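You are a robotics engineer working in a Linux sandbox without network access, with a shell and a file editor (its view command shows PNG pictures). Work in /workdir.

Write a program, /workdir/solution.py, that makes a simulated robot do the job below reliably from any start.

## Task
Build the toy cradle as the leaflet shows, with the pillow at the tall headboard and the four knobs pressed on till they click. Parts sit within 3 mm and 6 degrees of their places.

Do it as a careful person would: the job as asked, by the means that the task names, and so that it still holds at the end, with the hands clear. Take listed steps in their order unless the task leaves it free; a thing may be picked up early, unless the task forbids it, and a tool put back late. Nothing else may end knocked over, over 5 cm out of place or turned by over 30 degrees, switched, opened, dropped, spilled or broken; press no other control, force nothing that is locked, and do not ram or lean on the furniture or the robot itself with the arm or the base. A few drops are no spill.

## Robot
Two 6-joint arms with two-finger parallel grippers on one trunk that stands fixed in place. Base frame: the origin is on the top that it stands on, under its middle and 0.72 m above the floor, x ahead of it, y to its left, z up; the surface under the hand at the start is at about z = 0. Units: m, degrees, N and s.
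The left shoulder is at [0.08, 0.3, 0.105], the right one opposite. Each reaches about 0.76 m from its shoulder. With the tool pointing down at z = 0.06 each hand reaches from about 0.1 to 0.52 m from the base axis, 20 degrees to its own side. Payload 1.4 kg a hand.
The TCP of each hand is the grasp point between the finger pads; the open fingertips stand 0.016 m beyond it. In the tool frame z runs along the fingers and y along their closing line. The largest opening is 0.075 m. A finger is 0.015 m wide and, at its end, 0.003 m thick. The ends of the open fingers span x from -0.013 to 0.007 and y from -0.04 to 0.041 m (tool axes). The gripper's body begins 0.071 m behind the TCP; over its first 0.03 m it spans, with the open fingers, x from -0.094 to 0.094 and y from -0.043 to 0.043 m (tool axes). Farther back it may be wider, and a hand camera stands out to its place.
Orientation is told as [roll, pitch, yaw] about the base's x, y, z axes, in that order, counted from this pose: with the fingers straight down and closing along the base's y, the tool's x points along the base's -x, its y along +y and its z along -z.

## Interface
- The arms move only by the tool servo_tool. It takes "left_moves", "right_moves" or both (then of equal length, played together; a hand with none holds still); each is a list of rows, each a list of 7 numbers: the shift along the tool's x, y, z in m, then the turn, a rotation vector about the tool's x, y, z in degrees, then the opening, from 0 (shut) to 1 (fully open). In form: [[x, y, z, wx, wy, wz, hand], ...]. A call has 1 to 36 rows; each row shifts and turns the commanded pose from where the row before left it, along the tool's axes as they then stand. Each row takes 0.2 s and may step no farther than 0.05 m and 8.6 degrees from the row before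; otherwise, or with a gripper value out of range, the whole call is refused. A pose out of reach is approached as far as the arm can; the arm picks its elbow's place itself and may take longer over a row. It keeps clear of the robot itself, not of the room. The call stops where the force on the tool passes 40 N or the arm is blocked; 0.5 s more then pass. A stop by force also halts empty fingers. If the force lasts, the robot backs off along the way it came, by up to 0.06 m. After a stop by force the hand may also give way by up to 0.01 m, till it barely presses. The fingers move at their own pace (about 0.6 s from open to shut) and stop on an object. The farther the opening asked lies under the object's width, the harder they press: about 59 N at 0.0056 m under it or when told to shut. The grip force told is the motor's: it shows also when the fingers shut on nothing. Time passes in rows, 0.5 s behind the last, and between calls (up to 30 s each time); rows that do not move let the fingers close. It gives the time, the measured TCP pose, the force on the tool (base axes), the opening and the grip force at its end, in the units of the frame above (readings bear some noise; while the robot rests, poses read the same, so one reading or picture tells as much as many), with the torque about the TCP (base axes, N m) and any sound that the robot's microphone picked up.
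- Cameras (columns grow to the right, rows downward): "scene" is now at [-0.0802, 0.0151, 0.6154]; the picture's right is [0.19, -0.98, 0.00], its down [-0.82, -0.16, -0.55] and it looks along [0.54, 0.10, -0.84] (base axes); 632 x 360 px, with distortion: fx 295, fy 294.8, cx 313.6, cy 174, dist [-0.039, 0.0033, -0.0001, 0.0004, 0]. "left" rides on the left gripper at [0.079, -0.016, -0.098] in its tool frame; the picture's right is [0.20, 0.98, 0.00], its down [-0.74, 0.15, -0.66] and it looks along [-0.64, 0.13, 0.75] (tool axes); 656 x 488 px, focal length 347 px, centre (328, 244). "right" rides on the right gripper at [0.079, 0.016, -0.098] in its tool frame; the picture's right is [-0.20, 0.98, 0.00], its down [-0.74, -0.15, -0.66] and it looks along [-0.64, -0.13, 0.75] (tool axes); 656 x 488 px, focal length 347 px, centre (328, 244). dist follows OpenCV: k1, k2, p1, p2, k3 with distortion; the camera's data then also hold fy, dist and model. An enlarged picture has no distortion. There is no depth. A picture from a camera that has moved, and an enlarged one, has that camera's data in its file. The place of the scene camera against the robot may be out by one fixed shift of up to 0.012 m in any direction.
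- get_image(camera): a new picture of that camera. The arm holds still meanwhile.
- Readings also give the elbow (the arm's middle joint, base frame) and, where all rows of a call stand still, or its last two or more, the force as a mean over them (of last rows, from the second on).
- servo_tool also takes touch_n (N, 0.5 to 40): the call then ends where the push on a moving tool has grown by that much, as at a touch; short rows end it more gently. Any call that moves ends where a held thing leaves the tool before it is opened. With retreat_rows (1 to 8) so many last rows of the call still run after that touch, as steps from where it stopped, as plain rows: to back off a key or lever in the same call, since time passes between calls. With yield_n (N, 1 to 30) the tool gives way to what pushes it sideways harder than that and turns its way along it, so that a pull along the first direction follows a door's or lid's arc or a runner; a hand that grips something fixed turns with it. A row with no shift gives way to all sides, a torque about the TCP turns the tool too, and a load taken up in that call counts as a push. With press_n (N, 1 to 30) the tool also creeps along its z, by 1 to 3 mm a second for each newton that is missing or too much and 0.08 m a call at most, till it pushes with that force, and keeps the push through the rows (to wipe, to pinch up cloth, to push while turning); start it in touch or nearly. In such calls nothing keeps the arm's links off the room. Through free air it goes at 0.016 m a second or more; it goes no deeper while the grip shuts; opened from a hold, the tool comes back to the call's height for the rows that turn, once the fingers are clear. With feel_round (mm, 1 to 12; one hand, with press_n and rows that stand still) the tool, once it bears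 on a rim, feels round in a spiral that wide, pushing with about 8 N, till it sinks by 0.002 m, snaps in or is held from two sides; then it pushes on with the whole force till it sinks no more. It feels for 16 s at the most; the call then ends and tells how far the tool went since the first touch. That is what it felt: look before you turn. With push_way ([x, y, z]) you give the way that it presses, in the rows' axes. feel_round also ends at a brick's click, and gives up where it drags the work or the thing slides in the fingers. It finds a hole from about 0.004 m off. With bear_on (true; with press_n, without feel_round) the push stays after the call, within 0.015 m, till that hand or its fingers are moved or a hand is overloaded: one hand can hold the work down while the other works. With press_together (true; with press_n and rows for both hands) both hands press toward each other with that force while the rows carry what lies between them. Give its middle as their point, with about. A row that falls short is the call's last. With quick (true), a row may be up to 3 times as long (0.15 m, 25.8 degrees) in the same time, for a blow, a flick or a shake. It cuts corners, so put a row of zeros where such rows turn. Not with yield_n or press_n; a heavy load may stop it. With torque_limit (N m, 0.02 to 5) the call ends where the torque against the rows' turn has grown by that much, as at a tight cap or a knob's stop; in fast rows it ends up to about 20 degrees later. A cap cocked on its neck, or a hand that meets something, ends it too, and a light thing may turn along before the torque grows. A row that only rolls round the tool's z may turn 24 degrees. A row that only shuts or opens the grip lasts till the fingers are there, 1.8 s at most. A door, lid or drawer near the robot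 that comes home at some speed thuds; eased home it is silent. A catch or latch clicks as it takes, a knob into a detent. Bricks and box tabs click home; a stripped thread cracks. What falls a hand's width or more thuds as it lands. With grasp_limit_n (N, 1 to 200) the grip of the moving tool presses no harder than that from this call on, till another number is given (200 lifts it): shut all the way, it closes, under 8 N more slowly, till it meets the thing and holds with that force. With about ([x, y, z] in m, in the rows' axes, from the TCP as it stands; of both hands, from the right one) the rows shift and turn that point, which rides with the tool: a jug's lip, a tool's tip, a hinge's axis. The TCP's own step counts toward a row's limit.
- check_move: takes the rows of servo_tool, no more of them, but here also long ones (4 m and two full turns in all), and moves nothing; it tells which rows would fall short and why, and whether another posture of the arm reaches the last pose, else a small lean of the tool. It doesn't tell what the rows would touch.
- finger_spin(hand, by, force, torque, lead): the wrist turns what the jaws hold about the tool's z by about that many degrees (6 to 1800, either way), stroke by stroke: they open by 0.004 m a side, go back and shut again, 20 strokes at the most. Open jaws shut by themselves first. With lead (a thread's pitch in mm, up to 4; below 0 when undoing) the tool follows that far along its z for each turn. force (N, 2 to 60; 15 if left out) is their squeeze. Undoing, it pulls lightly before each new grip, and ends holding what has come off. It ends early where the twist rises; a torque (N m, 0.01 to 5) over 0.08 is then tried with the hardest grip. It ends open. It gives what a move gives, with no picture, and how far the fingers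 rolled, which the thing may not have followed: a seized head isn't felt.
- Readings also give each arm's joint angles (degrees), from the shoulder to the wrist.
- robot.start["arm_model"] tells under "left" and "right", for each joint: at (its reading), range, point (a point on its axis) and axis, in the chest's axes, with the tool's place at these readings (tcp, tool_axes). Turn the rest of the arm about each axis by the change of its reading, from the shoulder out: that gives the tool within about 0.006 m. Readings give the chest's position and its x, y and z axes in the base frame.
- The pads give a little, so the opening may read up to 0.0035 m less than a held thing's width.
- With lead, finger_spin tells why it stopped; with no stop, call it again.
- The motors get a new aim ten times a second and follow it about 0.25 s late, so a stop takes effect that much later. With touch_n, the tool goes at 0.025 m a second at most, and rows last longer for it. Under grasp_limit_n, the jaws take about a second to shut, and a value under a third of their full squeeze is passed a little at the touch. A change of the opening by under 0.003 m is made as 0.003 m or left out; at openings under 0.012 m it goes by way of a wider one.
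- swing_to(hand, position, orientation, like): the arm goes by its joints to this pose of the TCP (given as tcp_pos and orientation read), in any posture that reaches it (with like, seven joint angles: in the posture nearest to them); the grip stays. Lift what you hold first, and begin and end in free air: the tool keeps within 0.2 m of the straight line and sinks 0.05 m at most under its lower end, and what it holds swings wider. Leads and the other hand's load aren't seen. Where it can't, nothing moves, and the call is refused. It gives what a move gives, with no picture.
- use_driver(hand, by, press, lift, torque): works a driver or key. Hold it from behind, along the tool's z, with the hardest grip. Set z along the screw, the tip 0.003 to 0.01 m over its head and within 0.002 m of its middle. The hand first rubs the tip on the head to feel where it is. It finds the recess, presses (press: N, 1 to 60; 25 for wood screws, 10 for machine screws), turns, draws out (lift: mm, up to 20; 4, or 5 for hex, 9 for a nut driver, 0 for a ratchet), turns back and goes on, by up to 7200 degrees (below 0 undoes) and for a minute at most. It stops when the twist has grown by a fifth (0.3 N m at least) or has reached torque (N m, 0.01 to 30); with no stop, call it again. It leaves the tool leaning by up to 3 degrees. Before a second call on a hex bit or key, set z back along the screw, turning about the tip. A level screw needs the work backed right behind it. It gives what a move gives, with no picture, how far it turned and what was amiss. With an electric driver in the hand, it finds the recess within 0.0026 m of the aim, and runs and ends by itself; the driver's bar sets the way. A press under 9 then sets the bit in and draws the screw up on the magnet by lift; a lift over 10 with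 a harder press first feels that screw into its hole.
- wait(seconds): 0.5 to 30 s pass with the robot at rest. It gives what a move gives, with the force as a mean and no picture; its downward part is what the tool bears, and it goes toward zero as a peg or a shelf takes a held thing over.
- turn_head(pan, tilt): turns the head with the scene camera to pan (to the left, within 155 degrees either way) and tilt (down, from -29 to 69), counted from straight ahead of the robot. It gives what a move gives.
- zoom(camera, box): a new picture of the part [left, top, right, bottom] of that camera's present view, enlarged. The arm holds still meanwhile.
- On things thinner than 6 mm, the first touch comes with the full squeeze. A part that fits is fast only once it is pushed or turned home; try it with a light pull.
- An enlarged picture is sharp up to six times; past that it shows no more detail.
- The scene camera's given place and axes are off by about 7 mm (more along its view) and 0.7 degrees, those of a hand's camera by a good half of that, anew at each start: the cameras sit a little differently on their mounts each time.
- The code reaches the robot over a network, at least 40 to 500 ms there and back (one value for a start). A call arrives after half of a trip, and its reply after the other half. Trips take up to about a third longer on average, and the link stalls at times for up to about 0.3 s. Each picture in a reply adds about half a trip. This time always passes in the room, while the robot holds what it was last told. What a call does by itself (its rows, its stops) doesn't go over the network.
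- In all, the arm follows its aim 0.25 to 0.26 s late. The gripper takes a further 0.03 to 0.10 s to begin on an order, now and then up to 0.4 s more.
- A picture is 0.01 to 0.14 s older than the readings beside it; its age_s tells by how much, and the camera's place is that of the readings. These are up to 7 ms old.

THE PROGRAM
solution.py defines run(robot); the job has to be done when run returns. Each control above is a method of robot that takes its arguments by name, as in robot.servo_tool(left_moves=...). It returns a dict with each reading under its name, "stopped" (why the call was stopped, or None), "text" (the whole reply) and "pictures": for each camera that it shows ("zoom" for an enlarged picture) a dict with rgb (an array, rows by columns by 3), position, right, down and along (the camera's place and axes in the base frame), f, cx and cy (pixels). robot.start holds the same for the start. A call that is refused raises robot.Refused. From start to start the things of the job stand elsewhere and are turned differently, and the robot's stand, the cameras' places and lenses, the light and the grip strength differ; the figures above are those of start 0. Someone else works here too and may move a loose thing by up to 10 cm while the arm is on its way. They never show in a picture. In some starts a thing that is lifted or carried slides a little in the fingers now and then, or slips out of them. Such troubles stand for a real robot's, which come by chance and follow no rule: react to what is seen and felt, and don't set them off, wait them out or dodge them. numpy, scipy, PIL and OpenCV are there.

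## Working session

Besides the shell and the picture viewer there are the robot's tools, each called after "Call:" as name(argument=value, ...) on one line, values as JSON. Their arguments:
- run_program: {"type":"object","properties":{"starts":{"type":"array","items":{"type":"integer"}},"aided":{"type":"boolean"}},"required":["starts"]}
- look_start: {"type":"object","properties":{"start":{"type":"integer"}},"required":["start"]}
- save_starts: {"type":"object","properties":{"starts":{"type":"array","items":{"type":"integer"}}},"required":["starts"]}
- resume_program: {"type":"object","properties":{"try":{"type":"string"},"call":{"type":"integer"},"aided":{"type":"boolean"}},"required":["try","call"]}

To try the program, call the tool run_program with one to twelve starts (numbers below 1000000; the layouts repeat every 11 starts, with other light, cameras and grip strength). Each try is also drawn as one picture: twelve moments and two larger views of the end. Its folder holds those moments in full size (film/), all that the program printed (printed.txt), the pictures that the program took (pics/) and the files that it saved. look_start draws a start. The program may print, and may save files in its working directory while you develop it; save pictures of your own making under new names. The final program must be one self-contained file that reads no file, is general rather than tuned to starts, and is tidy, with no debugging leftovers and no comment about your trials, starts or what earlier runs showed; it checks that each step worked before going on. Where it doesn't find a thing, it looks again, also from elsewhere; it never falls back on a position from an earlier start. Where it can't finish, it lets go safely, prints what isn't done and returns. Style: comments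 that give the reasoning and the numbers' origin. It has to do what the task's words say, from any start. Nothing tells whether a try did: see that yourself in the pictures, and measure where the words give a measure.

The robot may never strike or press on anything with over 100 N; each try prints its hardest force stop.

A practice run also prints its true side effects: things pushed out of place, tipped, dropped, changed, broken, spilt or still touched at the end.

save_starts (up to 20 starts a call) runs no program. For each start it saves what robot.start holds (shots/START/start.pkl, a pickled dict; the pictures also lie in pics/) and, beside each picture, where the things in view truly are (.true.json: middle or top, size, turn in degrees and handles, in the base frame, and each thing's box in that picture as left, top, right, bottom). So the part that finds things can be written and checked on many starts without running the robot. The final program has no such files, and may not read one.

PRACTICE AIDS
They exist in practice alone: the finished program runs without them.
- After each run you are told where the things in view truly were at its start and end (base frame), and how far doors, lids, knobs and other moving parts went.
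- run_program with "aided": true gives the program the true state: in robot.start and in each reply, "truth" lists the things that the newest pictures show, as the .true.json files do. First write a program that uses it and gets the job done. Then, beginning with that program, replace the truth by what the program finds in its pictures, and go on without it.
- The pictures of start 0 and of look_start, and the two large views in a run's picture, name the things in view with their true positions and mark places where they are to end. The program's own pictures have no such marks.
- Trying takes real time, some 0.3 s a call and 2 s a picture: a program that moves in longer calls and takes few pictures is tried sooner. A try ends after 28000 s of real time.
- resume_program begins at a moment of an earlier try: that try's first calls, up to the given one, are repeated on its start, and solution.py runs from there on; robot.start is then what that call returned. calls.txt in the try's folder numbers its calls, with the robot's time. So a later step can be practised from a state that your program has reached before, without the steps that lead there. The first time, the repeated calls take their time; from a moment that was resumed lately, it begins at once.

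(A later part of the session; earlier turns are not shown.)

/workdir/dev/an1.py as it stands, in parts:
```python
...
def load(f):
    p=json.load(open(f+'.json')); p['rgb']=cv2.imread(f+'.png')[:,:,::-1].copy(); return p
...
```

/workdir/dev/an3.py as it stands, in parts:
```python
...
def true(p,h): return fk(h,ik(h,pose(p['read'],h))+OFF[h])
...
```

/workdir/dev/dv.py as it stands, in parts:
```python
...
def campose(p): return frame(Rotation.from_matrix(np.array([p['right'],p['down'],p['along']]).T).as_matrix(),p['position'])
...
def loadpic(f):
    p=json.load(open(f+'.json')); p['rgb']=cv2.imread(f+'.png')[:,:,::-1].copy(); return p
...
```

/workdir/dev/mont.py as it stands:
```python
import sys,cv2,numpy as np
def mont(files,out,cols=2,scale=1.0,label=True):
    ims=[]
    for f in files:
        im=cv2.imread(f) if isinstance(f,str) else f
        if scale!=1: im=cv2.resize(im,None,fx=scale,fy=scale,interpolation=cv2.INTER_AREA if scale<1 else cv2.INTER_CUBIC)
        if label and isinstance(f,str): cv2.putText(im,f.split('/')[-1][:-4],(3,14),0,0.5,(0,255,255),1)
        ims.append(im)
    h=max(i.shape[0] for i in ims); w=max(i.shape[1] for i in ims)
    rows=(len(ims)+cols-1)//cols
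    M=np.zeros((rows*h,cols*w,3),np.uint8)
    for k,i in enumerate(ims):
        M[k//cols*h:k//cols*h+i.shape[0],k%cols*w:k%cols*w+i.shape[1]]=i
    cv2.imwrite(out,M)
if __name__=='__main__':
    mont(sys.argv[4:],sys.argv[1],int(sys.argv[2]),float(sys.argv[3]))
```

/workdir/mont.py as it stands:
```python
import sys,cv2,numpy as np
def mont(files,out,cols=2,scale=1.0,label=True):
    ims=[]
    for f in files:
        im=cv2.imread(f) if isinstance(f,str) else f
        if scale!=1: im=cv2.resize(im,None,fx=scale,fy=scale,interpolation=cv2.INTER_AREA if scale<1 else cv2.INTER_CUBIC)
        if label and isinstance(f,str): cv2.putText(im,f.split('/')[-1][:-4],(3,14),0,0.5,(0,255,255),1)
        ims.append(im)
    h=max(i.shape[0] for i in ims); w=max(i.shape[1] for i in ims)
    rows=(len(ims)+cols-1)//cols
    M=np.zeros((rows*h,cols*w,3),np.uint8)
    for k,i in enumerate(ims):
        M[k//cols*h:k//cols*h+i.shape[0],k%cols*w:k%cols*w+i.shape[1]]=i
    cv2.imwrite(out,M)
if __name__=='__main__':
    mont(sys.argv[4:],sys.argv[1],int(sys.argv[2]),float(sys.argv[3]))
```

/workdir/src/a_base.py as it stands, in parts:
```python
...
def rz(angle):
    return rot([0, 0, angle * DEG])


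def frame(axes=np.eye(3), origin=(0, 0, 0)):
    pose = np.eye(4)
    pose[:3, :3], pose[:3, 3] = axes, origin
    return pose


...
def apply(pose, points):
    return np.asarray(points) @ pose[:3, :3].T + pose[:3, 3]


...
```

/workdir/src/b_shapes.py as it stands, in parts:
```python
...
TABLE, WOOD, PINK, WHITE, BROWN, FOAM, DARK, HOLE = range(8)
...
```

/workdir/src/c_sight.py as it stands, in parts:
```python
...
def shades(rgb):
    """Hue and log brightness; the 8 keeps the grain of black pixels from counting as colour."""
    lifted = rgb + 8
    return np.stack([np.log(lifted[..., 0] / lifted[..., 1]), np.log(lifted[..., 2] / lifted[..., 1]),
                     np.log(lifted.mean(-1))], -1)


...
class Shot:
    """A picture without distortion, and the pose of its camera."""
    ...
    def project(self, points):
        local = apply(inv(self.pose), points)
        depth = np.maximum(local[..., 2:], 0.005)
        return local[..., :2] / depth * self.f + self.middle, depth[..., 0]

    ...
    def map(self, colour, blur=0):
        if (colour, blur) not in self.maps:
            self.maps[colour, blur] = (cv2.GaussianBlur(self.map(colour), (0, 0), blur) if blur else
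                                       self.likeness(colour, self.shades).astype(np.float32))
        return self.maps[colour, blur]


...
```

```bash
cd /workdir; cat src/f_world.py; cat dev/hook.py dev/x_survey.py build.py
```

```text
# ---------------------------------------------------------------- finding things and keeping track of them

# Where the boards and spindles stand in the holder, and how many of each part the leaflet lists.
IN_HOLDER = [("headboard", 71.2, 0), ("footboard", 21.1, 0)] + [("spindle", x, y) for x in (-29, -75) for y in (-30, 30)]
ON_TABLE = ["mattress", "rail", "rail", "knob", "knob", "knob", "knob"]
# Doubts as (x, y, z in mm; about x, y, z in degrees).
IN_ITS_HOLE = spread(0.15, 0.15)
JUST_SPOTTED = spread([8, 8, 0.1], [0.05, 0.05, 5])
NUDGED = spread([3, 3, 0], [0, 0, 2])
SHOVED = spread([15, 15, 0], [0, 0, 10])
SLID = spread([5, 0.3, 5], [1, 10, 1])
# The plan view in which things are sought: its corner, its cell in m, and its size in cells.
PLAN_CORNER, PLAN_CELL, PLAN_SIZE = np.array([-0.02, -0.75]), 0.003, (260, 470)


class World:
    """The robot's cameras and arms, and the things they have seen."""

    def __init__(self, robot):
        self.robot, self.belief, self.things = robot, Belief(), []
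        self.arms = [Arm(robot, hand, self.belief) for hand in SIDE]
        self.told = np.eye(4)
        # Its place is told to be off by 7 mm, more along its view, and a fixed 12 mm at most, and by 0.7 degrees.
        self.scene = Camera(robot, "scene", self.belief, None, self.told, spread([9, 9, 14], 0.6))

    def turn_head(self, pan, tilt):
        """The camera's error turns along with it."""
        self.robot.turn_head(pan=pan, tilt=tilt)
        picture = self.robot.get_image(camera="scene")["pictures"]["scene"]
        axes = Rotation.from_matrix(np.array([picture["right"], picture["down"], picture["along"]]).T).as_matrix()
        told, self.told = self.told, frame(axes, picture["position"])
        self.belief.value[self.scene] = self.told @ inv(told) @ self.scene.local()
        self.scene.loosen(spread(2, 0.2))

    def of_kind(self, kind):
        return [thing for thing in self.things if thing.kind == kind]

    def family(self, thing):
        return [thing] + [other for other in self.things if other.parent is thing]

    def bodies(self, but=()):
        return [Body(SHAPES["mast"], np.eye(4))] + [thing.body() for thing in self.things if thing not in but] + [
            body for arm in self.arms if arm not in but for body in arm.bodies()]

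    def occluders(self, camera, but=()):
        """All that may hide something from a camera, which its own housing doesn't."""
        arm = camera.parent
        if not arm:
            return self.bodies(but)
        palm = Body(SHAPES["palm"][:1], arm.pose())
        return self.bodies([arm, *but]) + [palm] + ([] if arm in but else arm.bodies()[:2])

    def measure(self, shot, camera, thing, extra=None):
        """Fits a thing and what sits on it, or an arm's fingers, allowing for the `extra` doubt."""
        kept = self.belief.covariance.copy()
        if extra is not None:
            thing.loosen(extra)
        prior = self.belief.doubt(lambda: inv(camera.pose()) @ thing.pose(), camera.names() + thing.names())
        self.belief.covariance, shot.pose = kept, camera.pose()
        group = [thing] if thing in self.arms else self.family(thing)
        bodies = thing.bodies()[:2] if thing in self.arms else [member.body() for member in group]
        return Fit(shot, bodies, self.occluders(camera, group), thing.pose(), prior)

    def accept(self, fit, camera, thing, extra=None):
        if extra is not None:
            thing.loosen(extra)
        self.belief.observe(lambda: inv(camera.pose()) @ thing.pose(), camera.names() + thing.names(), fit)

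    def see(self, shot, camera, thing, extras=()):
        """Looks for a thing where it is expected, then with each of the wider doubts in turn.

        A wider doubt has to earn its place by explaining clearly more of the outline.
        Returns whether the thing is there, or None if too little of it shows to tell.
        """
        best, best_score, chosen = None, -np.inf, None
        for extra in (None, *extras):
            fit = self.measure(shot, camera, thing, extra)
            if extra is None and len(fit.marks) < 20:
                return None
            score = fit.support - 0.05 * max(0, fit.surprise - 4)
            if score > best_score + 0.06 and len(fit.marks) >= 20:
                best, best_score, chosen = fit, score, extra
            if best_score > 0.8:
                break
        if best_score < 0.5 or best.fill() < 0.6:
            return False
        self.accept(best, camera, thing, chosen)
        return True

    def close_up(self, *things):
        points = np.vstack([member.body().corners() for thing in things for member in self.family(thing)])
        return self.scene.close_up(points, 0.02)

    def plan_view(self, shot, colour, height):
        """A colour's map as seen from above, at some height, without what known things hide."""
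        cells = np.stack(np.indices(PLAN_SIZE), -1) * PLAN_CELL + PLAN_CORNER
        pixels = shot.project(np.dstack([cells, np.full(PLAN_SIZE, height)]))[0]
        image = shot.map(colour).copy()
        for thing in self.things:
            for solid in thing.body().solids:
                corners = shot.project(apply(thing.pose(), solid.corners))[0].clip(-2000, 2000)
                cv2.fillConvexPoly(image, cv2.convexHull(corners.round().astype(np.int32)), 0)
        return lookup(image, pixels) * shot.shows(pixels)

    def guesses(self, shot, kind, rest, count):
        """The poses, turned about the vertical from `rest`, where a shape's colours stand out most."""
        shot.pose = self.scene.pose()
        solids = [solid for solid in SHAPES[kind] if not solid.vague and solid.colour != HOLE]
        patches = {}
        for solid in solids:
            corners = apply(rest, solid.corners)
            if kind == "leaflet":
                # Only its lower margin lies in the plan.
                corners = corners * [0.12, 1, 0]
            patches.setdefault(solid.colour, []).append(corners)
        views = {colour: self.plan_view(shot, colour, np.vstack(patch)[:, 2].max() * 0.8) for colour, patch in patches.items()}
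        table = self.plan_view(shot, TABLE, 0)
        half = int(max(np.linalg.norm(corners[:, :2], axis=1).max() for patch in patches.values() for corners in patch) / PLAN_CELL) + 6
        best, best_yaw = np.full(PLAN_SIZE, -1.0), np.zeros(PLAN_SIZE)
        for yaw in range(0, 360, 6):
            masks = {colour: np.zeros((2 * half + 1,) * 2, np.uint8) for colour in patches}
            for colour, patch in patches.items():
                for corners in patch:
                    cells = ((corners @ rz(yaw).T)[:, 1::-1] / PLAN_CELL + half) * 16
                    cv2.fillConvexPoly(masks[colour], cv2.convexHull(cells.astype(np.int32)), 1, shift=4)
            whole = np.maximum.reduce(list(masks.values()))
            ring = cv2.dilate(whole, np.ones((9, 9))) - cv2.dilate(whole, np.ones((3, 3)))
            score = 0.3 * cv2.filter2D(table, -1, ring / ring.sum(dtype=np.float32))
            for colour, mask in masks.items():
                score += cv2.filter2D(views[colour], -1, (mask / mask.sum() - ring / ring.sum()).astype(np.float32)) / len(masks)
            best_yaw[score > best] = yaw
            best = np.maximum(best, score)
        found = []
        for _ in range(count):
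            cell = np.unravel_index(best.argmax(), PLAN_SIZE)
            found.append((best[cell], frame(rz(best_yaw[cell]), (*(PLAN_CORNER + np.array(cell) * PLAN_CELL), 0)) @ rest))
            cv2.circle(best, (int(cell[1]), int(cell[0])), max(7, half // 3), -1, -1)
        return found

    def add(self, kind, pose, sigma):
        thing = Thing(self.belief, kind, None, pose, sigma)
        self.things.append(thing)
        return thing

    def confirm(self, thing, poses, shot=None):
        """Tries a thing at some guessed poses near each other, in one enlarged picture."""
        trials = []
        for pose in poses:
            thing.put(None, pose, JUST_SPOTTED)
            shot = shot or self.close_up(thing)
            fit = self.measure(shot, self.scene, thing)
            trials.append((min(fit.support, fit.fill()) * (len(fit.marks) >= 20), fit, pose))
        score, fit, pose = max(trials, key=lambda trial: trial[0])
        if score < 0.62:
            return False
        thing.put(None, pose, JUST_SPOTTED)
        self.accept(fit, self.scene, thing)
        return True

    def seek(self, overview, thing):
        """Finds a thing that stands on the table anew, with all that sits on it."""
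        group = self.family(thing)
        self.things = [other for other in self.things if other not in group]
        guesses = self.guesses(overview, thing.kind, np.eye(4), 4)
        self.things += group
        for score, pose in guesses:
            turns = (0, 180) if len(group) > 1 else (0,)
            if score > 0.25 and self.confirm(thing, [pose @ frame(rz(turn)) for turn in turns],
                                             overview if thing.kind == "leaflet" else None):
                return True
        self.things = [other for other in self.things if other not in group]
        return False


# dev instrumentation, appended by build.py in dev builds only
import time as _t, pickle as _p, traceback as _tb, os as _os
np.set_printoptions(precision=2,suppress=True,linewidth=200)
_LOG=None; _N=[0]; _CALL=[0]; _CLOCK=[0]
def say(*a):
    global _LOG
    if _LOG is None: _LOG=open('log.txt','w')
    print('%4d'%_CALL[0],*a,file=_LOG,flush=True)
def tw(x): return np.r_[x[:3]*1000,x[3:]/DEG]
def brief(P): return '(%.1f %.1f %.1f yaw %.1f lean %.1f)'%(*(P[:3,3]*1000),heading(P[:3,0]),lean(P))
def label(t): return getattr(t,'kind',None) or getattr(t,'hand',None) or getattr(t,'name','?')
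def _draw(fit,txt):
    im=fit.shot.rgb[:,:,::-1].astype(np.uint8).copy(); m=fit.marks
    if len(m)>=8:
        for u,h in zip(m.shot.project(m.points)[0],fit.hits): cv2.circle(im,tuple((u*4).round().astype(int)),4,(0,255,0) if h else (0,0,255),-1,cv2.LINE_AA,2)
    cv2.putText(im,txt,(3,im.shape[0]-6),0,0.5,(0,255,255),1); _os.makedirs('fits',exist_ok=True); cv2.imwrite('fits/%03d.jpg'%_N[0],im,[1,80])
def _wrap(cls,name,after=None,before=None):
    f=getattr(cls,name)
    def g(*a,**k):
        if before: before(*a,**k)
        try: r=f(*a,**k)
        except Exception as e:
            if not getattr(e,'_said',0): e._said=1; say('!!',name,type(e).__name__,e, '' if isinstance(e,Setback) else _tb.format_exc())
            raise
        if after: after(r,*a,**k)
        return r
    setattr(cls,name,g)
def _m(fit,w,shot,cam,thing,extra=None):
    _N[0]+=1; t='#%d %s sees %s n=%d sup %.2f fill %.2f sur %.1f%s'%(_N[0],cam.name,label(thing),len(fit.marks),fit.support,fit.fill(),fit.surprise,'' if extra is None else ' +%.0f'%(extra[0]*1000))
    say('     ',t,tw(fit.twist)); _draw(fit,t)
_wrap(World,'measure',_m)
_wrap(World,'see',lambda r,w,s,c,t,*a,**k: r is True or say('      see ->',r,label(t)))
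_wrap(World,'guesses',lambda r,w,s,k,*a: say('guess',k,[('%.2f'%sc,brief(p)) for sc,p in r]))
_wrap(World,'seek',lambda r,w,o,t,*a,**k: say('seek',t.kind,r,brief(t.pose())))
class _Spy:
    def __init__(s,r): s._r=r; s.truth={}
    def __getattr__(s,n):
        f=getattr(s._r,n)
        if n in('start','Refused'): return f
        def g(**k):
            r=f(**k); _CALL[0]+=1; _CLOCK[0]=r.get('clock',_CLOCK[0])
            odd=[l for l in r['text'].split('\n') if l and not l.startswith(('left_','right_','chest','head pan','clock','left joints allow','right joints allow'))] if n not in('zoom','get_image') else []
            if odd or r['stopped']: say('   >>',n,r['stopped'],odd)
            if r.get('truth'): s.truth=r['truth']
            return r
        return g
exec(open('/workdir/dev/hook2.py').read())
_run=run
def run(robot):
    t=_t.process_time()
    try: _run(_Spy(robot))
    finally: say('END clock',_CLOCK[0],'cpu %.0f'%(_t.process_time()-t))
def run(robot):
    w=World(robot); w.turn_head(0,55)
    for arm in w.arms:
        w.see(arm.camera.whole(),arm.camera,arm)
        s=SIDE[arm.hand]; q=arm.joints.copy(); q[1]-=12
        park=inverse(arm.hand,tool((0.06,s*0.56,0.2),s*90,20)); mid=park.copy(); mid[0]=q[0]
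        arm.glide([q,mid,park])
    o=w.scene.whole()
    for kind in ['floor','leaflet','leaflet','holder']+ON_TABLE:
        t=w.add(kind,np.eye(4),JUST_SPOTTED)
        if kind=='holder':
            for k,x,y in IN_HOLDER: w.things.append(Thing(w.belief,k,t,shift(x*MM,y*MM,0.016),IN_ITS_HOLE))
        w.seek(o,t)
    for t in w.things: say('AT',t.kind,brief(t.pose()))
    _p.dump([(t.kind,t.pose()) for t in w.things],open('things.pkl','wb'))
import sys,glob
src=''.join(open(f).read() for f in sorted(glob.glob('/workdir/src/*.py'))).rstrip()+'\n'
if len(sys.argv)>1:
    for extra in sys.argv[2:]: src+='\n\n'+open(extra).read()
    src+='\n\n'+open('/workdir/dev/hook.py').read().replace("exec(open('/workdir/dev/hook2.py').read())",open('/workdir/dev/hook2.py').read())
open('/workdir/solution.py','w').write(src); compile(src,'solution.py','exec'); print(src.count('\n'),'lines')
```

```bash
cd /workdir; ls runs/012_start5 runs/012_start5/pics; cat runs/012_start5/log.txt | cut -c1-220; ls shots/0 shots/0/pics
```

```text
runs/012_start5:
calls.txt
film
film.png
fits
log.txt
pics
printed.txt
solution.py
things.pkl

runs/012_start5/pics:
000_left.json
000_left.png
000_right.json
000_right.png
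000_scene.json
000_scene.png
002_scene.json
002_scene.png
003_left.json
003_left.png
006_right.json
006_right.png
008_zoom.json
008_zoom.png
009_zoom.json
009_zoom.png
011_zoom.json
011_zoom.png
012_zoom.json
012_zoom.png
013_zoom.json
013_zoom.png
015_zoom.json
015_zoom.png
016_zoom.json
016_zoom.png
017_zoom.json
017_zoom.png
018_zoom.json
018_zoom.png
019_zoom.json
019_zoom.png
020_zoom.json
020_zoom.png
   3       #1 left sees left n=81 sup 0.96 fill 0.98 sur 2.6 [-4.59  0.21  7.67  0.03 -0.09  0.04]
   5       #2 right sees right n=86 sup 0.99 fill 0.99 sur 1.7 [-4.68  0.05  1.92 -0.23 -0.16  0.11]
   7 guess floor [('0.84', '(388.0 -273.0 0.0 yaw 0.0 lean 0.0)'), ('0.62', '(346.0 -276.0 0.0 yaw 90.0 lean 0.0)'), ('0.55', '(349.0 -234.0 0.0 yaw 90.0 lean 0.0)'), ('0.51', '(28.0 -633.0 0.0 yaw 6.0 lean 0.0)')]
   8       #3 scene sees floor n=292 sup 1.00 fill 1.00 sur 1.9 [  9.22  -3.86 -11.11   0.58   0.55  -0.08]
   8 seek floor True (393.3 -277.1 0.0 yaw -0.0 lean 0.0)
   8 guess leaflet [('0.71', '(286.0 -63.0 0.0 yaw 78.0 lean 0.0)'), ('0.69', '(193.0 -201.0 0.0 yaw -162.0 lean 0.0)'), ('0.67', '(211.0 -48.0 0.0 yaw 78.0 lean 0.0)'), ('0.67', '(214.0 -318.0 0.0 yaw 18.0 lean 0.0)')]
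   8       #4 scene sees leaflet n=82 sup 0.26 fill 0.25 sur 0.9 [-0.9   9.22 -0.13 -0.01  0.02  0.78]
   8       #5 scene sees leaflet n=3 sup 0.00 fill 0.08 sur 0.0 [0. 0. 0. 0. 0. 0.]
   8       #6 scene sees leaflet n=88 sup 0.26 fill 0.18 sur 1.2 [ 4.1  10.32  0.24  0.05  0.03 -1.59]
   8       #7 scene sees leaflet n=95 sup 0.21 fill 0.22 sur 0.8 [-1.68 -5.48 -0.22 -0.02 -0.04  2.38]
   8 seek leaflet False (214.0 -318.0 0.0 yaw 18.0 lean 0.0)
   8 guess leaflet [('0.71', '(286.0 -63.0 0.0 yaw 78.0 lean 0.0)'), ('0.69', '(193.0 -201.0 0.0 yaw -162.0 lean 0.0)'), ('0.67', '(211.0 -48.0 0.0 yaw 78.0 lean 0.0)'), ('0.67', '(214.0 -318.0 0.0 yaw 18.0 lean 0.0)')]
   8       #8 scene sees leaflet n=82 sup 0.26 fill 0.25 sur 0.9 [-0.9   9.22 -0.13 -0.01  0.02  0.78]
   8       #9 scene sees leaflet n=3 sup 0.00 fill 0.08 sur 0.0 [0. 0. 0. 0. 0. 0.]
   8       #10 scene sees leaflet n=88 sup 0.26 fill 0.18 sur 1.2 [ 4.1  10.32  0.24  0.05  0.03 -1.59]
   8       #11 scene sees leaflet n=95 sup 0.21 fill 0.22 sur 0.8 [-1.68 -5.48 -0.22 -0.02 -0.04  2.38]
   8 seek leaflet False (214.0 -318.0 0.0 yaw 18.0 lean 0.0)
   8 guess holder [('0.54', '(256.0 96.0 0.0 yaw 54.0 lean 0.0)'), ('0.53', '(358.0 480.0 0.0 yaw 0.0 lean 0.0)'), ('0.51', '(217.0 78.0 0.0 yaw 150.0 lean 0.0)'), ('0.50', '(259.0 54.0 0.0 yaw 150.0 lean 0.0)')]
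   9       #12 scene sees holder n=291 sup 0.97 fill 0.94 sur 0.9 [1.05 3.45 0.56 0.04 0.05 0.25]
   9       #13 scene sees holder n=302 sup 0.14 fill 0.38 sur 0.7 [-5.38 -0.99  0.14  0.    0.04 -1.3 ]
   9 seek holder True (254.9 97.9 0.0 yaw 54.2 lean 0.0)
   9 guess mattress [('0.69', '(466.0 -543.0 0.0 yaw 156.0 lean 0.0)'), ('0.65', '(373.0 -501.0 0.0 yaw -24.0 lean 0.0)'), ('0.65', '(442.0 -477.0 0.0 yaw -114.0 lean 0.0)'), ('0.62', '(466.0 -498.0 0.0 yaw -150.0 lean 0
  10       #14 scene sees mattress n=187 sup 0.79 fill 0.86 sur 1.6 [-3.38 -1.61 -0.91 -0.05 -0.09  2.67]
  10 seek mattress True (468.4 -543.7 -0.0 yaw 158.6 lean 0.0)
  10 guess rail [('1.15', '(316.0 -63.0 0.0 yaw 168.0 lean 0.0)'), ('1.10', '(214.0 -303.0 0.0 yaw 108.0 lean 0.0)'), ('0.96', '(280.0 -54.0 0.0 yaw 168.0 lean 0.0)'), ('0.93', '(352.0 -69.0 0.0 yaw 168.0 lean 0.0)')]
  11       #15 scene sees rail n=127 sup 1.00 fill 1.00 sur 0.5 [ 3.26 -0.49  0.05 -0.    0.02 -0.36]
  11 seek rail True (313.6 -62.1 0.0 yaw 167.6 lean 0.0)
  11 guess rail [('1.10', '(214.0 -303.0 0.0 yaw 108.0 lean 0.0)'), ('0.92', '(202.0 -267.0 0.0 yaw 108.0 lean 0.0)'), ('0.92', '(226.0 -339.0 0.0 yaw 108.0 lean 0.0)'), ('0.77', '(187.0 -234.0 0.0 yaw 114.0 lean 0.0)')]
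  12       #16 scene sees rail n=251 sup 1.00 fill 1.00 sur 1.3 [0.28 0.19 0.55 0.06 0.07 2.24]
  12 seek rail True (213.8 -302.8 0.0 yaw 110.2 lean 0.0)
  12 guess knob [('0.98', '(253.0 -459.0 0.0 yaw 0.0 lean 0.0)'), ('0.94', '(352.0 -405.0 0.0 yaw 0.0 lean 0.0)'), ('0.94', '(334.0 -492.0 0.0 yaw 0.0 lean 0.0)'), ('0.59', '(436.0 240.0 0.0 yaw 0.0 lean 0.0)')]
  13       #17 scene sees knob n=45 sup 0.98 fill 1.00 sur 0.5 [ 2.81 -3.68 -0.    0.   -0.    0.66]
  13 seek knob True (255.2 -462.2 0.0 yaw 0.6 lean 0.0)
  13 guess knob [('0.94', '(334.0 -492.0 0.0 yaw 0.0 lean 0.0)'), ('0.94', '(352.0 -405.0 0.0 yaw 0.0 lean 0.0)'), ('0.59', '(436.0 240.0 0.0 yaw 0.0 lean 0.0)'), ('0.56', '(703.0 -180.0 0.0 yaw 0.0 lean 0.0)')]
  14       #18 scene sees knob n=42 sup 1.00 fill 1.00 sur 0.7 [ 2.54 -4.92 -0.01  0.   -0.    0.57]
  14 seek knob True (336.1 -496.3 -0.0 yaw 0.6 lean 0.0)
  14 guess knob [('0.94', '(352.0 -405.0 0.0 yaw 0.0 lean 0.0)'), ('0.58', '(436.0 240.0 0.0 yaw 0.0 lean 0.0)'), ('0.57', '(703.0 -180.0 0.0 yaw 0.0 lean 0.0)'), ('0.45', '(463.0 300.0 0.0 yaw 0.0 lean 0.0)')]
  15       #19 scene sees knob n=41 sup 1.00 fill 1.00 sur 0.4 [ 2.12 -2.54 -0.   -0.   -0.    0.7 ]
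  15 seek knob True (353.8 -407.3 0.0 yaw 0.7 lean 0.0)
  15 guess knob [('0.58', '(436.0 243.0 0.0 yaw 0.0 lean 0.0)'), ('0.57', '(703.0 -180.0 0.0 yaw 0.0 lean 0.0)'), ('0.45', '(463.0 300.0 0.0 yaw 0.0 lean 0.0)'), ('0.35', '(256.0 276.0 0.0 yaw 0.0 lean 0.0)')]
  16       #20 scene sees knob n=35 sup 0.20 fill 0.47 sur 0.2 [-1.02 -1.84 -0.01 -0.    0.    0.03]
  17       #21 scene sees knob n=29 sup 0.69 fill 1.00 sur 0.8 [ 6.39 -1.53  0.07  0.   -0.01  0.44]
  17 seek knob True (708.6 -181.1 0.0 yaw 0.5 lean 0.0)
  17 AT floor (392.0 -277.5 -0.0 yaw -0.3 lean 0.0)
  17 AT holder (254.1 98.8 0.0 yaw 54.0 lean 0.0)
  17 AT headboard (295.9 156.4 16.0 yaw 54.0 lean 0.0)
  17 AT footboard (266.5 115.9 16.0 yaw 54.0 lean 0.0)
  17 AT spindle (261.3 57.7 16.0 yaw 54.0 lean 0.0)
  17 AT spindle (212.8 93.0 16.0 yaw 54.0 lean 0.0)
  17 AT spindle (234.3 20.5 16.0 yaw 54.0 lean 0.0)
  17 AT spindle (185.7 55.7 16.0 yaw 54.0 lean 0.0)
  17 AT mattress (466.5 -542.0 -0.0 yaw 158.5 lean 0.0)
  17 AT rail (312.1 -60.5 0.0 yaw 167.6 lean 0.0)
  17 AT rail (212.1 -301.1 0.0 yaw 110.2 lean 0.0)
  17 AT knob (254.0 -461.1 -0.0 yaw 0.6 lean 0.0)
  17 AT knob (335.3 -495.9 -0.0 yaw 0.6 lean 0.0)
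  17 AT knob (353.3 -407.1 -0.0 yaw 0.7 lean 0.0)
  17 AT knob (708.6 -181.1 0.0 yaw 0.5 lean 0.0)
  17 END clock 10.6 cpu 10
shots/0:
pics
start.pkl

shots/0/pics:
000_left.json
000_left.png
000_left.true.json
000_right.json
000_right.png
000_right.true.json
000_scene.json
000_scene.png
000_scene.true.json
```

```bash
cd /workdir; python3 - <<'E'
import json
for s in range(11):
    import glob
    f=[x for x in glob.glob(f'shots/{s}/**/*.true.json',recursive=True)]
    seen={}
    for x in f:
        d=json.load(open(x))
        if s==0 and 'scene' in x: print(json.dumps(d)[:1500])
        items=d if isinstance(d,list) else d.get('things',d)
        for t in items:
            seen[t['name']]=t
    print(s,[(n,[round(v,3) for v in (t.get('middle') or t.get('top') or [])][:2],t.get('turn')) for n,t in seen.items() if 'spindle' not in n and 'board' not in n])
E
```

```text
{"time_s": 0.0, "things": [{"name": "cradle floor", "centre": [0.342, 0.091, 0.018], "size": [0.192, 0.156, 0.036], "yaw": -1.0, "tilt": 0, "foot_top_z": [0.0, 0.036], "box": [274, 119, 349, 193]}, {"name": "headboard", "centre": [0.299, 0.378, 0.054], "size": [0.014, 0.104, 0.097], "yaw": -103.0, "tilt": 0, "foot_top_z": [0.005, 0.102], "box": [175, 116, 209, 170]}, {"name": "footboard", "centre": [0.288, 0.33, 0.053], "size": [0.014, 0.104, 0.096], "yaw": -103.0, "tilt": 0, "foot_top_z": [0.005, 0.101], "box": [187, 123, 226, 178]}, {"name": "spindle", "centre": [0.248, 0.287, 0.048], "size": [0.014, 0.014, 0.085], "yaw": -103.0, "tilt": 0, "foot_top_z": [0.005, 0.09], "box": [212, 157, 226, 179]}, {"name": "spindle", "centre": [0.306, 0.274, 0.048], "size": [0.014, 0.014, 0.085], "yaw": -103.0, "tilt": 0, "foot_top_z": [0.005, 0.09], "box": [227, 137, 239, 160]}, {"name": "spindle", "centre": [0.238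, 0.243, 0.048], "size": [0.014, 0.014, 0.085], "yaw": -103.0, "tilt": 0, "foot_top_z": [0.005, 0.09], "box": [230, 163, 243, 186]}, {"name": "spindle", "centre": [0.296, 0.229, 0.048], "size": [0.014, 0.014, 0.085], "yaw": -103.0, "tilt": 0, "foot_top_z": [0.005, 0.09], "box": [244, 143, 256, 166]}, {"name": "cradle mattress", "centre": [0.378, -0.371, 0.013], "size": [0.148, 0.058, 0.026], "yaw": -5.0, "tilt": 0, "foot_top_z": [0.0, 0.026], "box": [491, 147, 522, 204]}, {"name": "cradle rail", "centre": [0.163, 0.007, 0.005], "size": [0.19, 0.016, 0.01], "yaw": 52.0, "tilt": 0
0 [('cradle floor', [], None), ('cradle mattress', [], None), ('cradle rail', [], None), ('cradle knob', [], None), ('peg holder', [], None), ('soother', [], None)]
1 [('cradle floor', [], None), ('cradle mattress', [], None), ('cradle rail', [], None), ('cradle knob', [], None), ('steel weight', [], None), ('voice drum', [], None)]
2 [('cradle floor', [], None), ('cradle mattress', [], None), ('cradle rail', [], None), ('cradle knob', [], None), ('peg holder', [], None), ('soother', [], None)]
3 [('cradle floor', [], None), ('cradle mattress', [], None), ('cradle rail', [], None), ('cradle knob', [], None), ('peg holder', [], None), ('soother', [], None)]
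4 [('cradle floor', [], None), ('cradle mattress', [], None), ('cradle rail', [], None), ('cradle knob', [], None), ('peg holder', [], None), ('soother', [], None)]
5 [('cradle floor', [], None), ('cradle mattress', [], None), ('cradle rail', [], None), ('cradle knob', [], None), ('voice drum', [], None), ('steel weight', [], None), ('left doll leg', [], None)]
6 [('cradle floor', [], None), ('cradle mattress', [], None), ('cradle rail', [], None), ('cradle knob', [], None), ('peg holder', [], None), ('soother', [], None)]
7 [('cradle floor', [], None), ('cradle mattress', [], None), ('cradle rail', [], None), ('cradle knob', [], None), ('voice drum', [], None), ('steel weight', [], None)]
8 [('cradle floor', [], None), ('cradle mattress', [], None), ('cradle rail', [], None), ('cradle knob', [], None), ('peg holder', [], None), ('soother', [], None)]
9 [('cradle floor', [], None), ('cradle mattress', [], None), ('cradle rail', [], None), ('cradle knob', [], None), ('peg holder', [], None), ('soother', [], None)]
10 [('cradle floor', [], None), ('cradle mattress', [], None), ('cradle rail', [], None), ('cradle knob', [], None), ('peg holder', [], None), ('soother', [], None), ('parts holder', [], None)]
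```

View /workdir/runs/012_start5/pics/008_zoom.png

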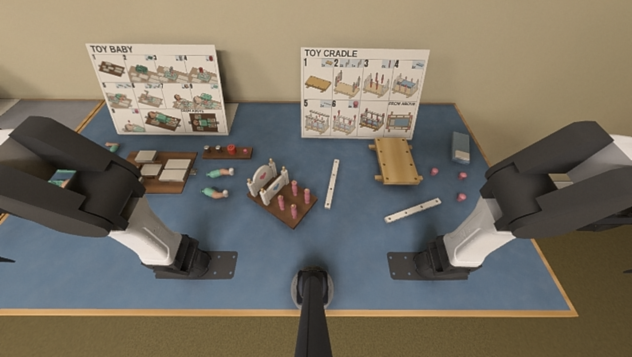

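```bash
cd /workdir; python3 - <<'E'
import json,glob
for s in range(11):
    seen=[]
    for x in glob.glob(f'shots/{s}/pics/*.true.json'):
        for t in json.load(open(x))['things']:
            k=(t['name'].replace('cradle ',''),tuple(t['centre'][:2]),t['yaw'])
            if k not in seen and 'spindle' not in k[0] and 'board' not in k[0]: seen.append(k)
    print(s,' '.join('%s(%.2f,%.2f,%d)'%(n,*c,y) for n,c,y in seen))
E
python3 mont.py tmp/all.png 3 0.9 shots/{0,1,2,3,4,5,6,7,8,9,10}/pics/000_scene.png
```

```text
0 floor(0.34,0.09,-1) mattress(0.38,-0.37,-5) rail(0.16,0.01,52) rail(0.20,-0.20,67) knob(0.37,-0.19,168) knob(0.31,-0.22,-59) knob(0.43,-0.19,143) knob(0.32,-0.27,-168) peg holder(0.28,0.31,-103) soother(0.44,0.44,-90)
1 floor(0.27,-0.19,0) mattress(0.59,-0.47,-7) rail(0.41,-0.14,97) rail(0.26,-0.40,9) knob(0.34,-0.34,-24) knob(0.39,-0.42,62) knob(0.31,-0.53,37) steel weight(0.39,0.28,-90) steel weight(0.39,0.32,-90) voice drum(0.39,0.23,-90)
2 floor(0.25,0.09,168) mattress(0.56,-0.22,-161) rail(0.17,-0.13,-132) rail(0.27,-0.12,-90) knob(0.38,-0.12,40) knob(0.39,-0.17,-118) knob(0.33,-0.15,-126) knob(0.35,-0.24,15) peg holder(0.32,0.32,-117) soother(0.39,0.49,-90)
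3 floor(0.26,0.13,-165) mattress(0.53,-0.28,-57) rail(0.19,-0.13,-114) rail(0.45,-0.09,-116) knob(0.34,-0.11,158) knob(0.34,-0.22,-38) knob(0.36,-0.16,-60) knob(0.29,-0.28,29) peg holder(0.29,0.35,-111) soother(0.44,0.49,-90)
4 floor(0.36,0.08,6) mattress(0.51,-0.27,-6) rail(0.19,0.20,86) rail(0.20,-0.13,-31) knob(0.34,-0.14,-52) knob(0.32,-0.18,21) knob(0.39,-0.26,111) knob(0.24,-0.30,84) peg holder(0.34,0.29,-111) soother(0.39,0.49,-90)
5 floor(0.40,-0.28,0) mattress(0.47,-0.54,-21) rail(0.32,-0.06,168) rail(0.22,-0.30,-70) knob(0.36,-0.41,109) knob(0.26,-0.46,-87) knob(0.34,-0.50,76) voice drum(0.44,0.28,-90) steel weight(0.44,0.33,-90) left doll leg(0.35,0.30,-90)
6 floor(0.31,0.11,-90) mattress(0.52,-0.25,-92) rail(0.43,0.04,78) rail(0.16,-0.01,-113) knob(0.23,-0.12,-142) knob(0.36,-0.12,3) knob(0.35,-0.25,-61) knob(0.17,-0.26,-28) peg holder(0.28,0.33,-118) soother(0.39,0.49,-90)
7 floor(0.29,-0.14,137) mattress(0.49,-0.48,-172) rail(0.23,-0.38,-102) rail(0.32,-0.40,-89) knob(0.38,-0.30,34) knob(0.40,-0.38,128) knob(0.15,-0.45,-116) knob(0.24,-0.55,78) voice drum(0.44,0.28,-90) steel weight(0.44,0.33,-90)
8 floor(0.34,0.11,92) mattress(0.41,-0.22,118) rail(0.12,0.15,76) rail(0.11,-0.07,-83) knob(0.17,-0.06,35) knob(0.23,-0.19,55) knob(0.29,-0.30,11) knob(0.45,-0.33,127) peg holder(0.34,0.34,-86) soother(0.39,0.49,-90)
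9 floor(0.33,0.08,171) mattress(0.60,-0.31,-98) rail(0.20,-0.21,72) rail(0.37,-0.16,-90) knob(0.42,-0.21,-32) knob(0.51,-0.22,172) knob(0.33,-0.36,137) knob(0.40,-0.31,42) peg holder(0.31,0.30,-86) soother(0.44,0.44,-90)
10 floor(0.20,0.09,-14) mattress(0.43,-0.14,94) rail(0.23,-0.15,-16) rail(0.22,-0.06,-16) knob(0.42,0.00,-118) knob(0.23,-0.22,11) knob(0.46,-0.28,-149) knob(0.30,-0.33,-142) peg holder(0.25,0.36,-68) soother(0.39,0.49,-90) parts holder(0.39,0.56,-90)
```

View /workdir/tmp/all.png

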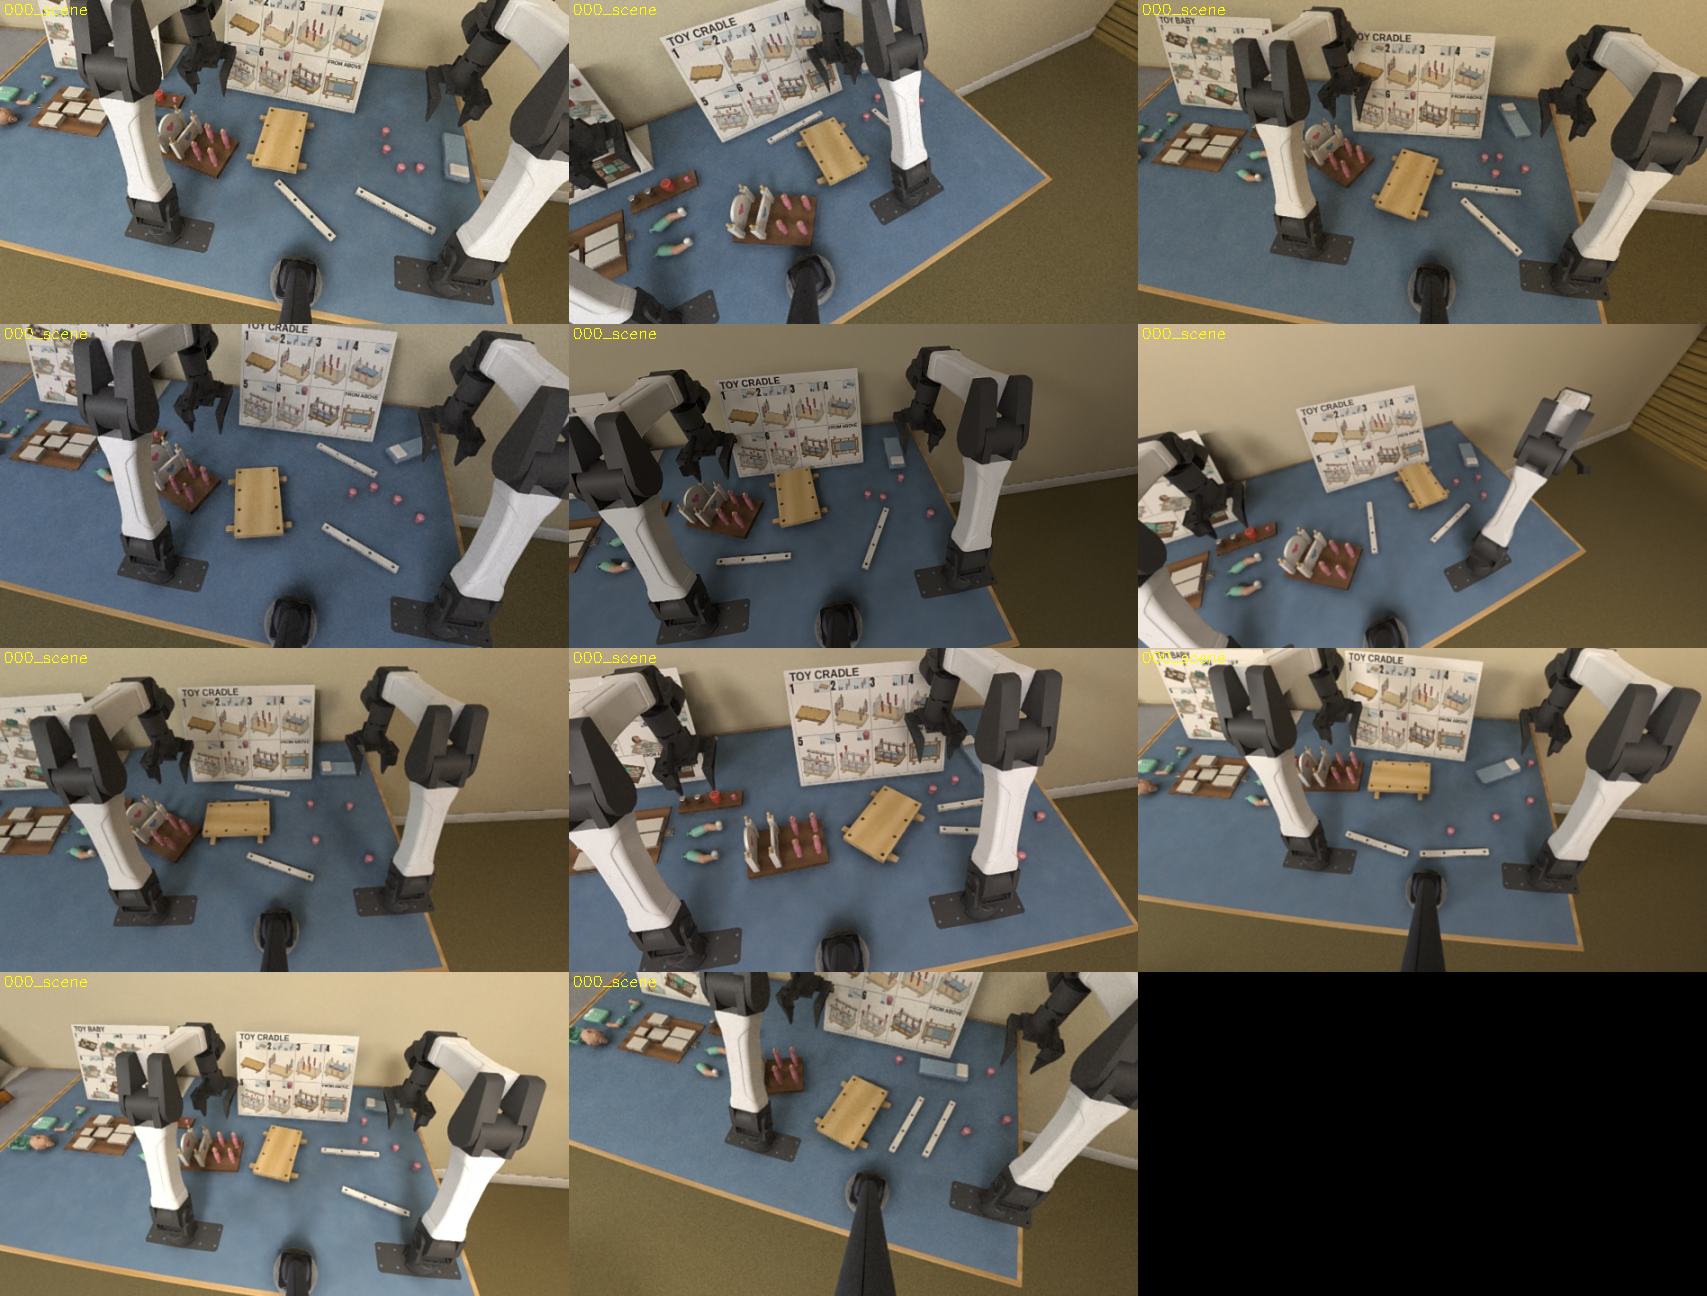

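```bash
cd /workdir; cat dev/dv.py; cat runs/012_start5/pics/008_zoom.json; python3 - <<'E'
exec(open('/workdir/dev/dv.py').read())
import json,cv2
j=json.load(open('runs/012_start5/pics/008_zoom.json'))
im=cv2.imread('runs/012_start5/pics/008_zoom.png')
cv2.imwrite('tmp/l.png',cv2.resize(im[30:150,70:450],None,fx=4,fy=4,interpolation=cv2.INTER_CUBIC))
E
```

```text
import sys,glob,json,pickle,time
sys.path.insert(0,'/workdir/dev')
for f in sorted(glob.glob('/workdir/src/[a-c]_*.py')): exec(compile(open(f).read(),f,'exec'))
from mont import mont
np.set_printoptions(precision=2,suppress=True,linewidth=170)
def campose(p): return frame(Rotation.from_matrix(np.array([p['right'],p['down'],p['along']]).T).as_matrix(),p['position'])
def rpose(r,h): return frame(Rotation.from_euler('xyz',r[h+'_orientation'],degrees=True).as_matrix()@DOWN,r[h+'_tcp_pos'])
def tw(x): return np.r_[x[:3]*1000,x[3:]/DEG]
def draw(fit,k=0,s=1,txt=''):
    im=cv2.resize(fit.shots[k].rgb[:,:,::-1].astype(np.uint8),None,fx=s,fy=s,interpolation=cv2.INTER_CUBIC)
    m=fit.found[k]
    if len(m):
        for u,h in zip(m.shot.project(m.points)[0],fit.hits[k]): cv2.circle(im,tuple(((u+.5)*s*4-2).round().astype(int)),4,(0,255,0) if h else (0,0,255),-1,cv2.LINE_AA,2)
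    cv2.putText(im,txt+' %.2f'%fit.support[k],(3,14),0,0.5,(0,255,255),1)
    return im
def loadpic(f):
    p=json.load(open(f+'.json')); p['rgb']=cv2.imread(f+'.png')[:,:,::-1].copy(); return p
def kit(H):
    return [Body('holder',H),Body('headboard',H@shift(-.071,0,.016)),Body('footboard',H@shift(-.021,0,.016))]+[Body('spindle',H@shift(x,y,.016)) for x in(.029,.074) for y in(-.03,.03)]
def overlay(shot,bodies,box,s=6,alle=False):
    x0,y0,x1,y1=[int(v) for v in box]
    im=np.clip(255*(shot.rgb[y0:y1,x0:x1,::-1]/255)**0.6,0,255).astype(np.uint8); im=cv2.resize(im,None,fx=s,fy=s,interpolation=cv2.INTER_CUBIC)
    for b in bodies:
        for so in b.solids:
            e=so.edges if alle else so.outline(apply(inv(b.pose),shot.pose[:3,3]))
            u=((shot.project(apply(b.pose,e))[0]+.5-[x0,y0])*s-.5)*4
            for a,c in u.round().astype(int): cv2.line(im,tuple(a),tuple(c),(0,255,0),1,cv2.LINE_AA,2)
    return im
{"position": [-0.0764, 0.0, 0.618], "right": [0.0002, -1.0, 0.0], "down": [-0.8194, -0.0002, -0.5732], "along": [0.5732, 0.0001, -0.8194], "f": 223.3, "cx": 314.0, "cy": 172.3, "age_s": 0.04}
```

View /workdir/tmp/l.png

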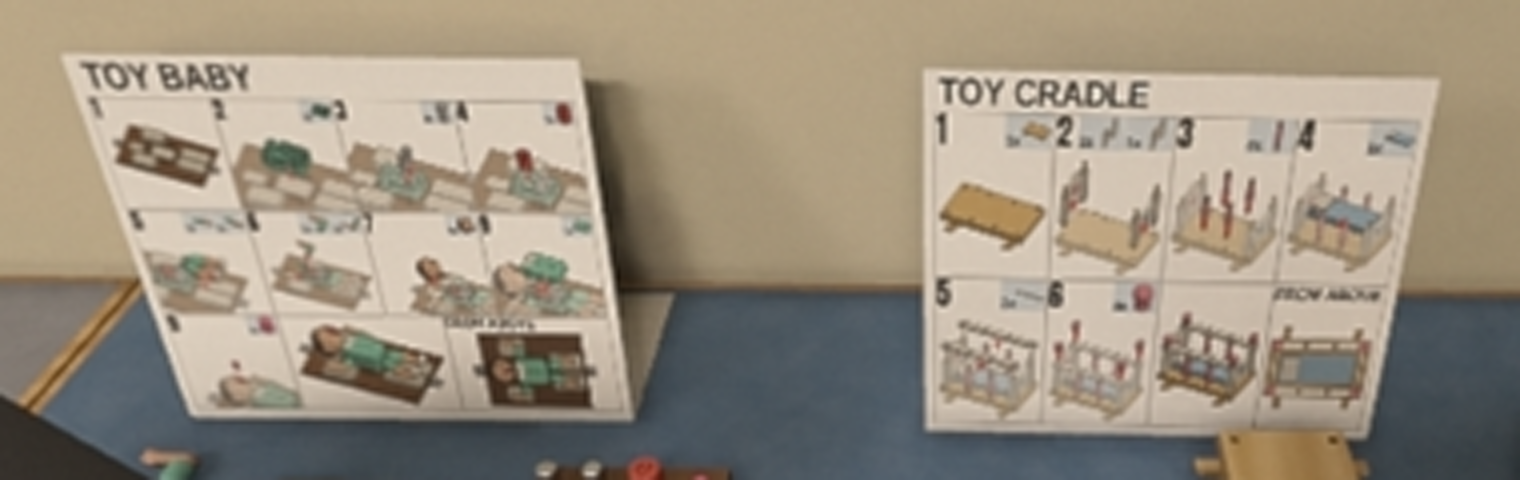

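```bash
cd /workdir; python3 - <<'E'
exec(open('/workdir/dev/dv.py').read())
p=loadpic('runs/012_start5/pics/008_zoom'); s=Shot(p,campose(p))
from scipy.optimize import least_squares
for c in ([(925,431),(1367,438),(924,69),(1440,79)],[(193,416),(633,420),(63,54),(579,59)]):
    px=(np.array(c)+.5)/4-.5+[70,30]
    def f(v):
        P=frame(rz(v[2]),(v[0],v[1],0)); pts=np.array([[0,v[3],0],[0,-v[3],0],[v[4],v[3],v[5]],[v[4],-v[3],v[5]]])
        return (s.project(apply(P,pts))[0]-px).ravel()
    r=least_squares(f,[.5,0,0,.21,.13,.26]); print(r.x*[1000,1000,1,1000,1000,1000],r.fun)
print(s.shades[60,260],s.shades[52,400],s.level, s.map(WHITE)[60,260],s.map(WHITE)[52,400])
E
```

```text
[ 510.5  -160.36   -1.72  207.57  152.94  256.5 ] [ 0.23 -0.35  0.03  0.35 -0.19  0.27 -0.03 -0.27]
[531.87 538.94  -0.89 212.29 154.23 259.24] [-0.07 -0.13  0.16  0.13  0.06  0.12 -0.13 -0.12]
[ 0.1  -0.2   5.09] [ 0.07 -0.09  5.3 ] 4.740635 0.80964196 0.9776058
```

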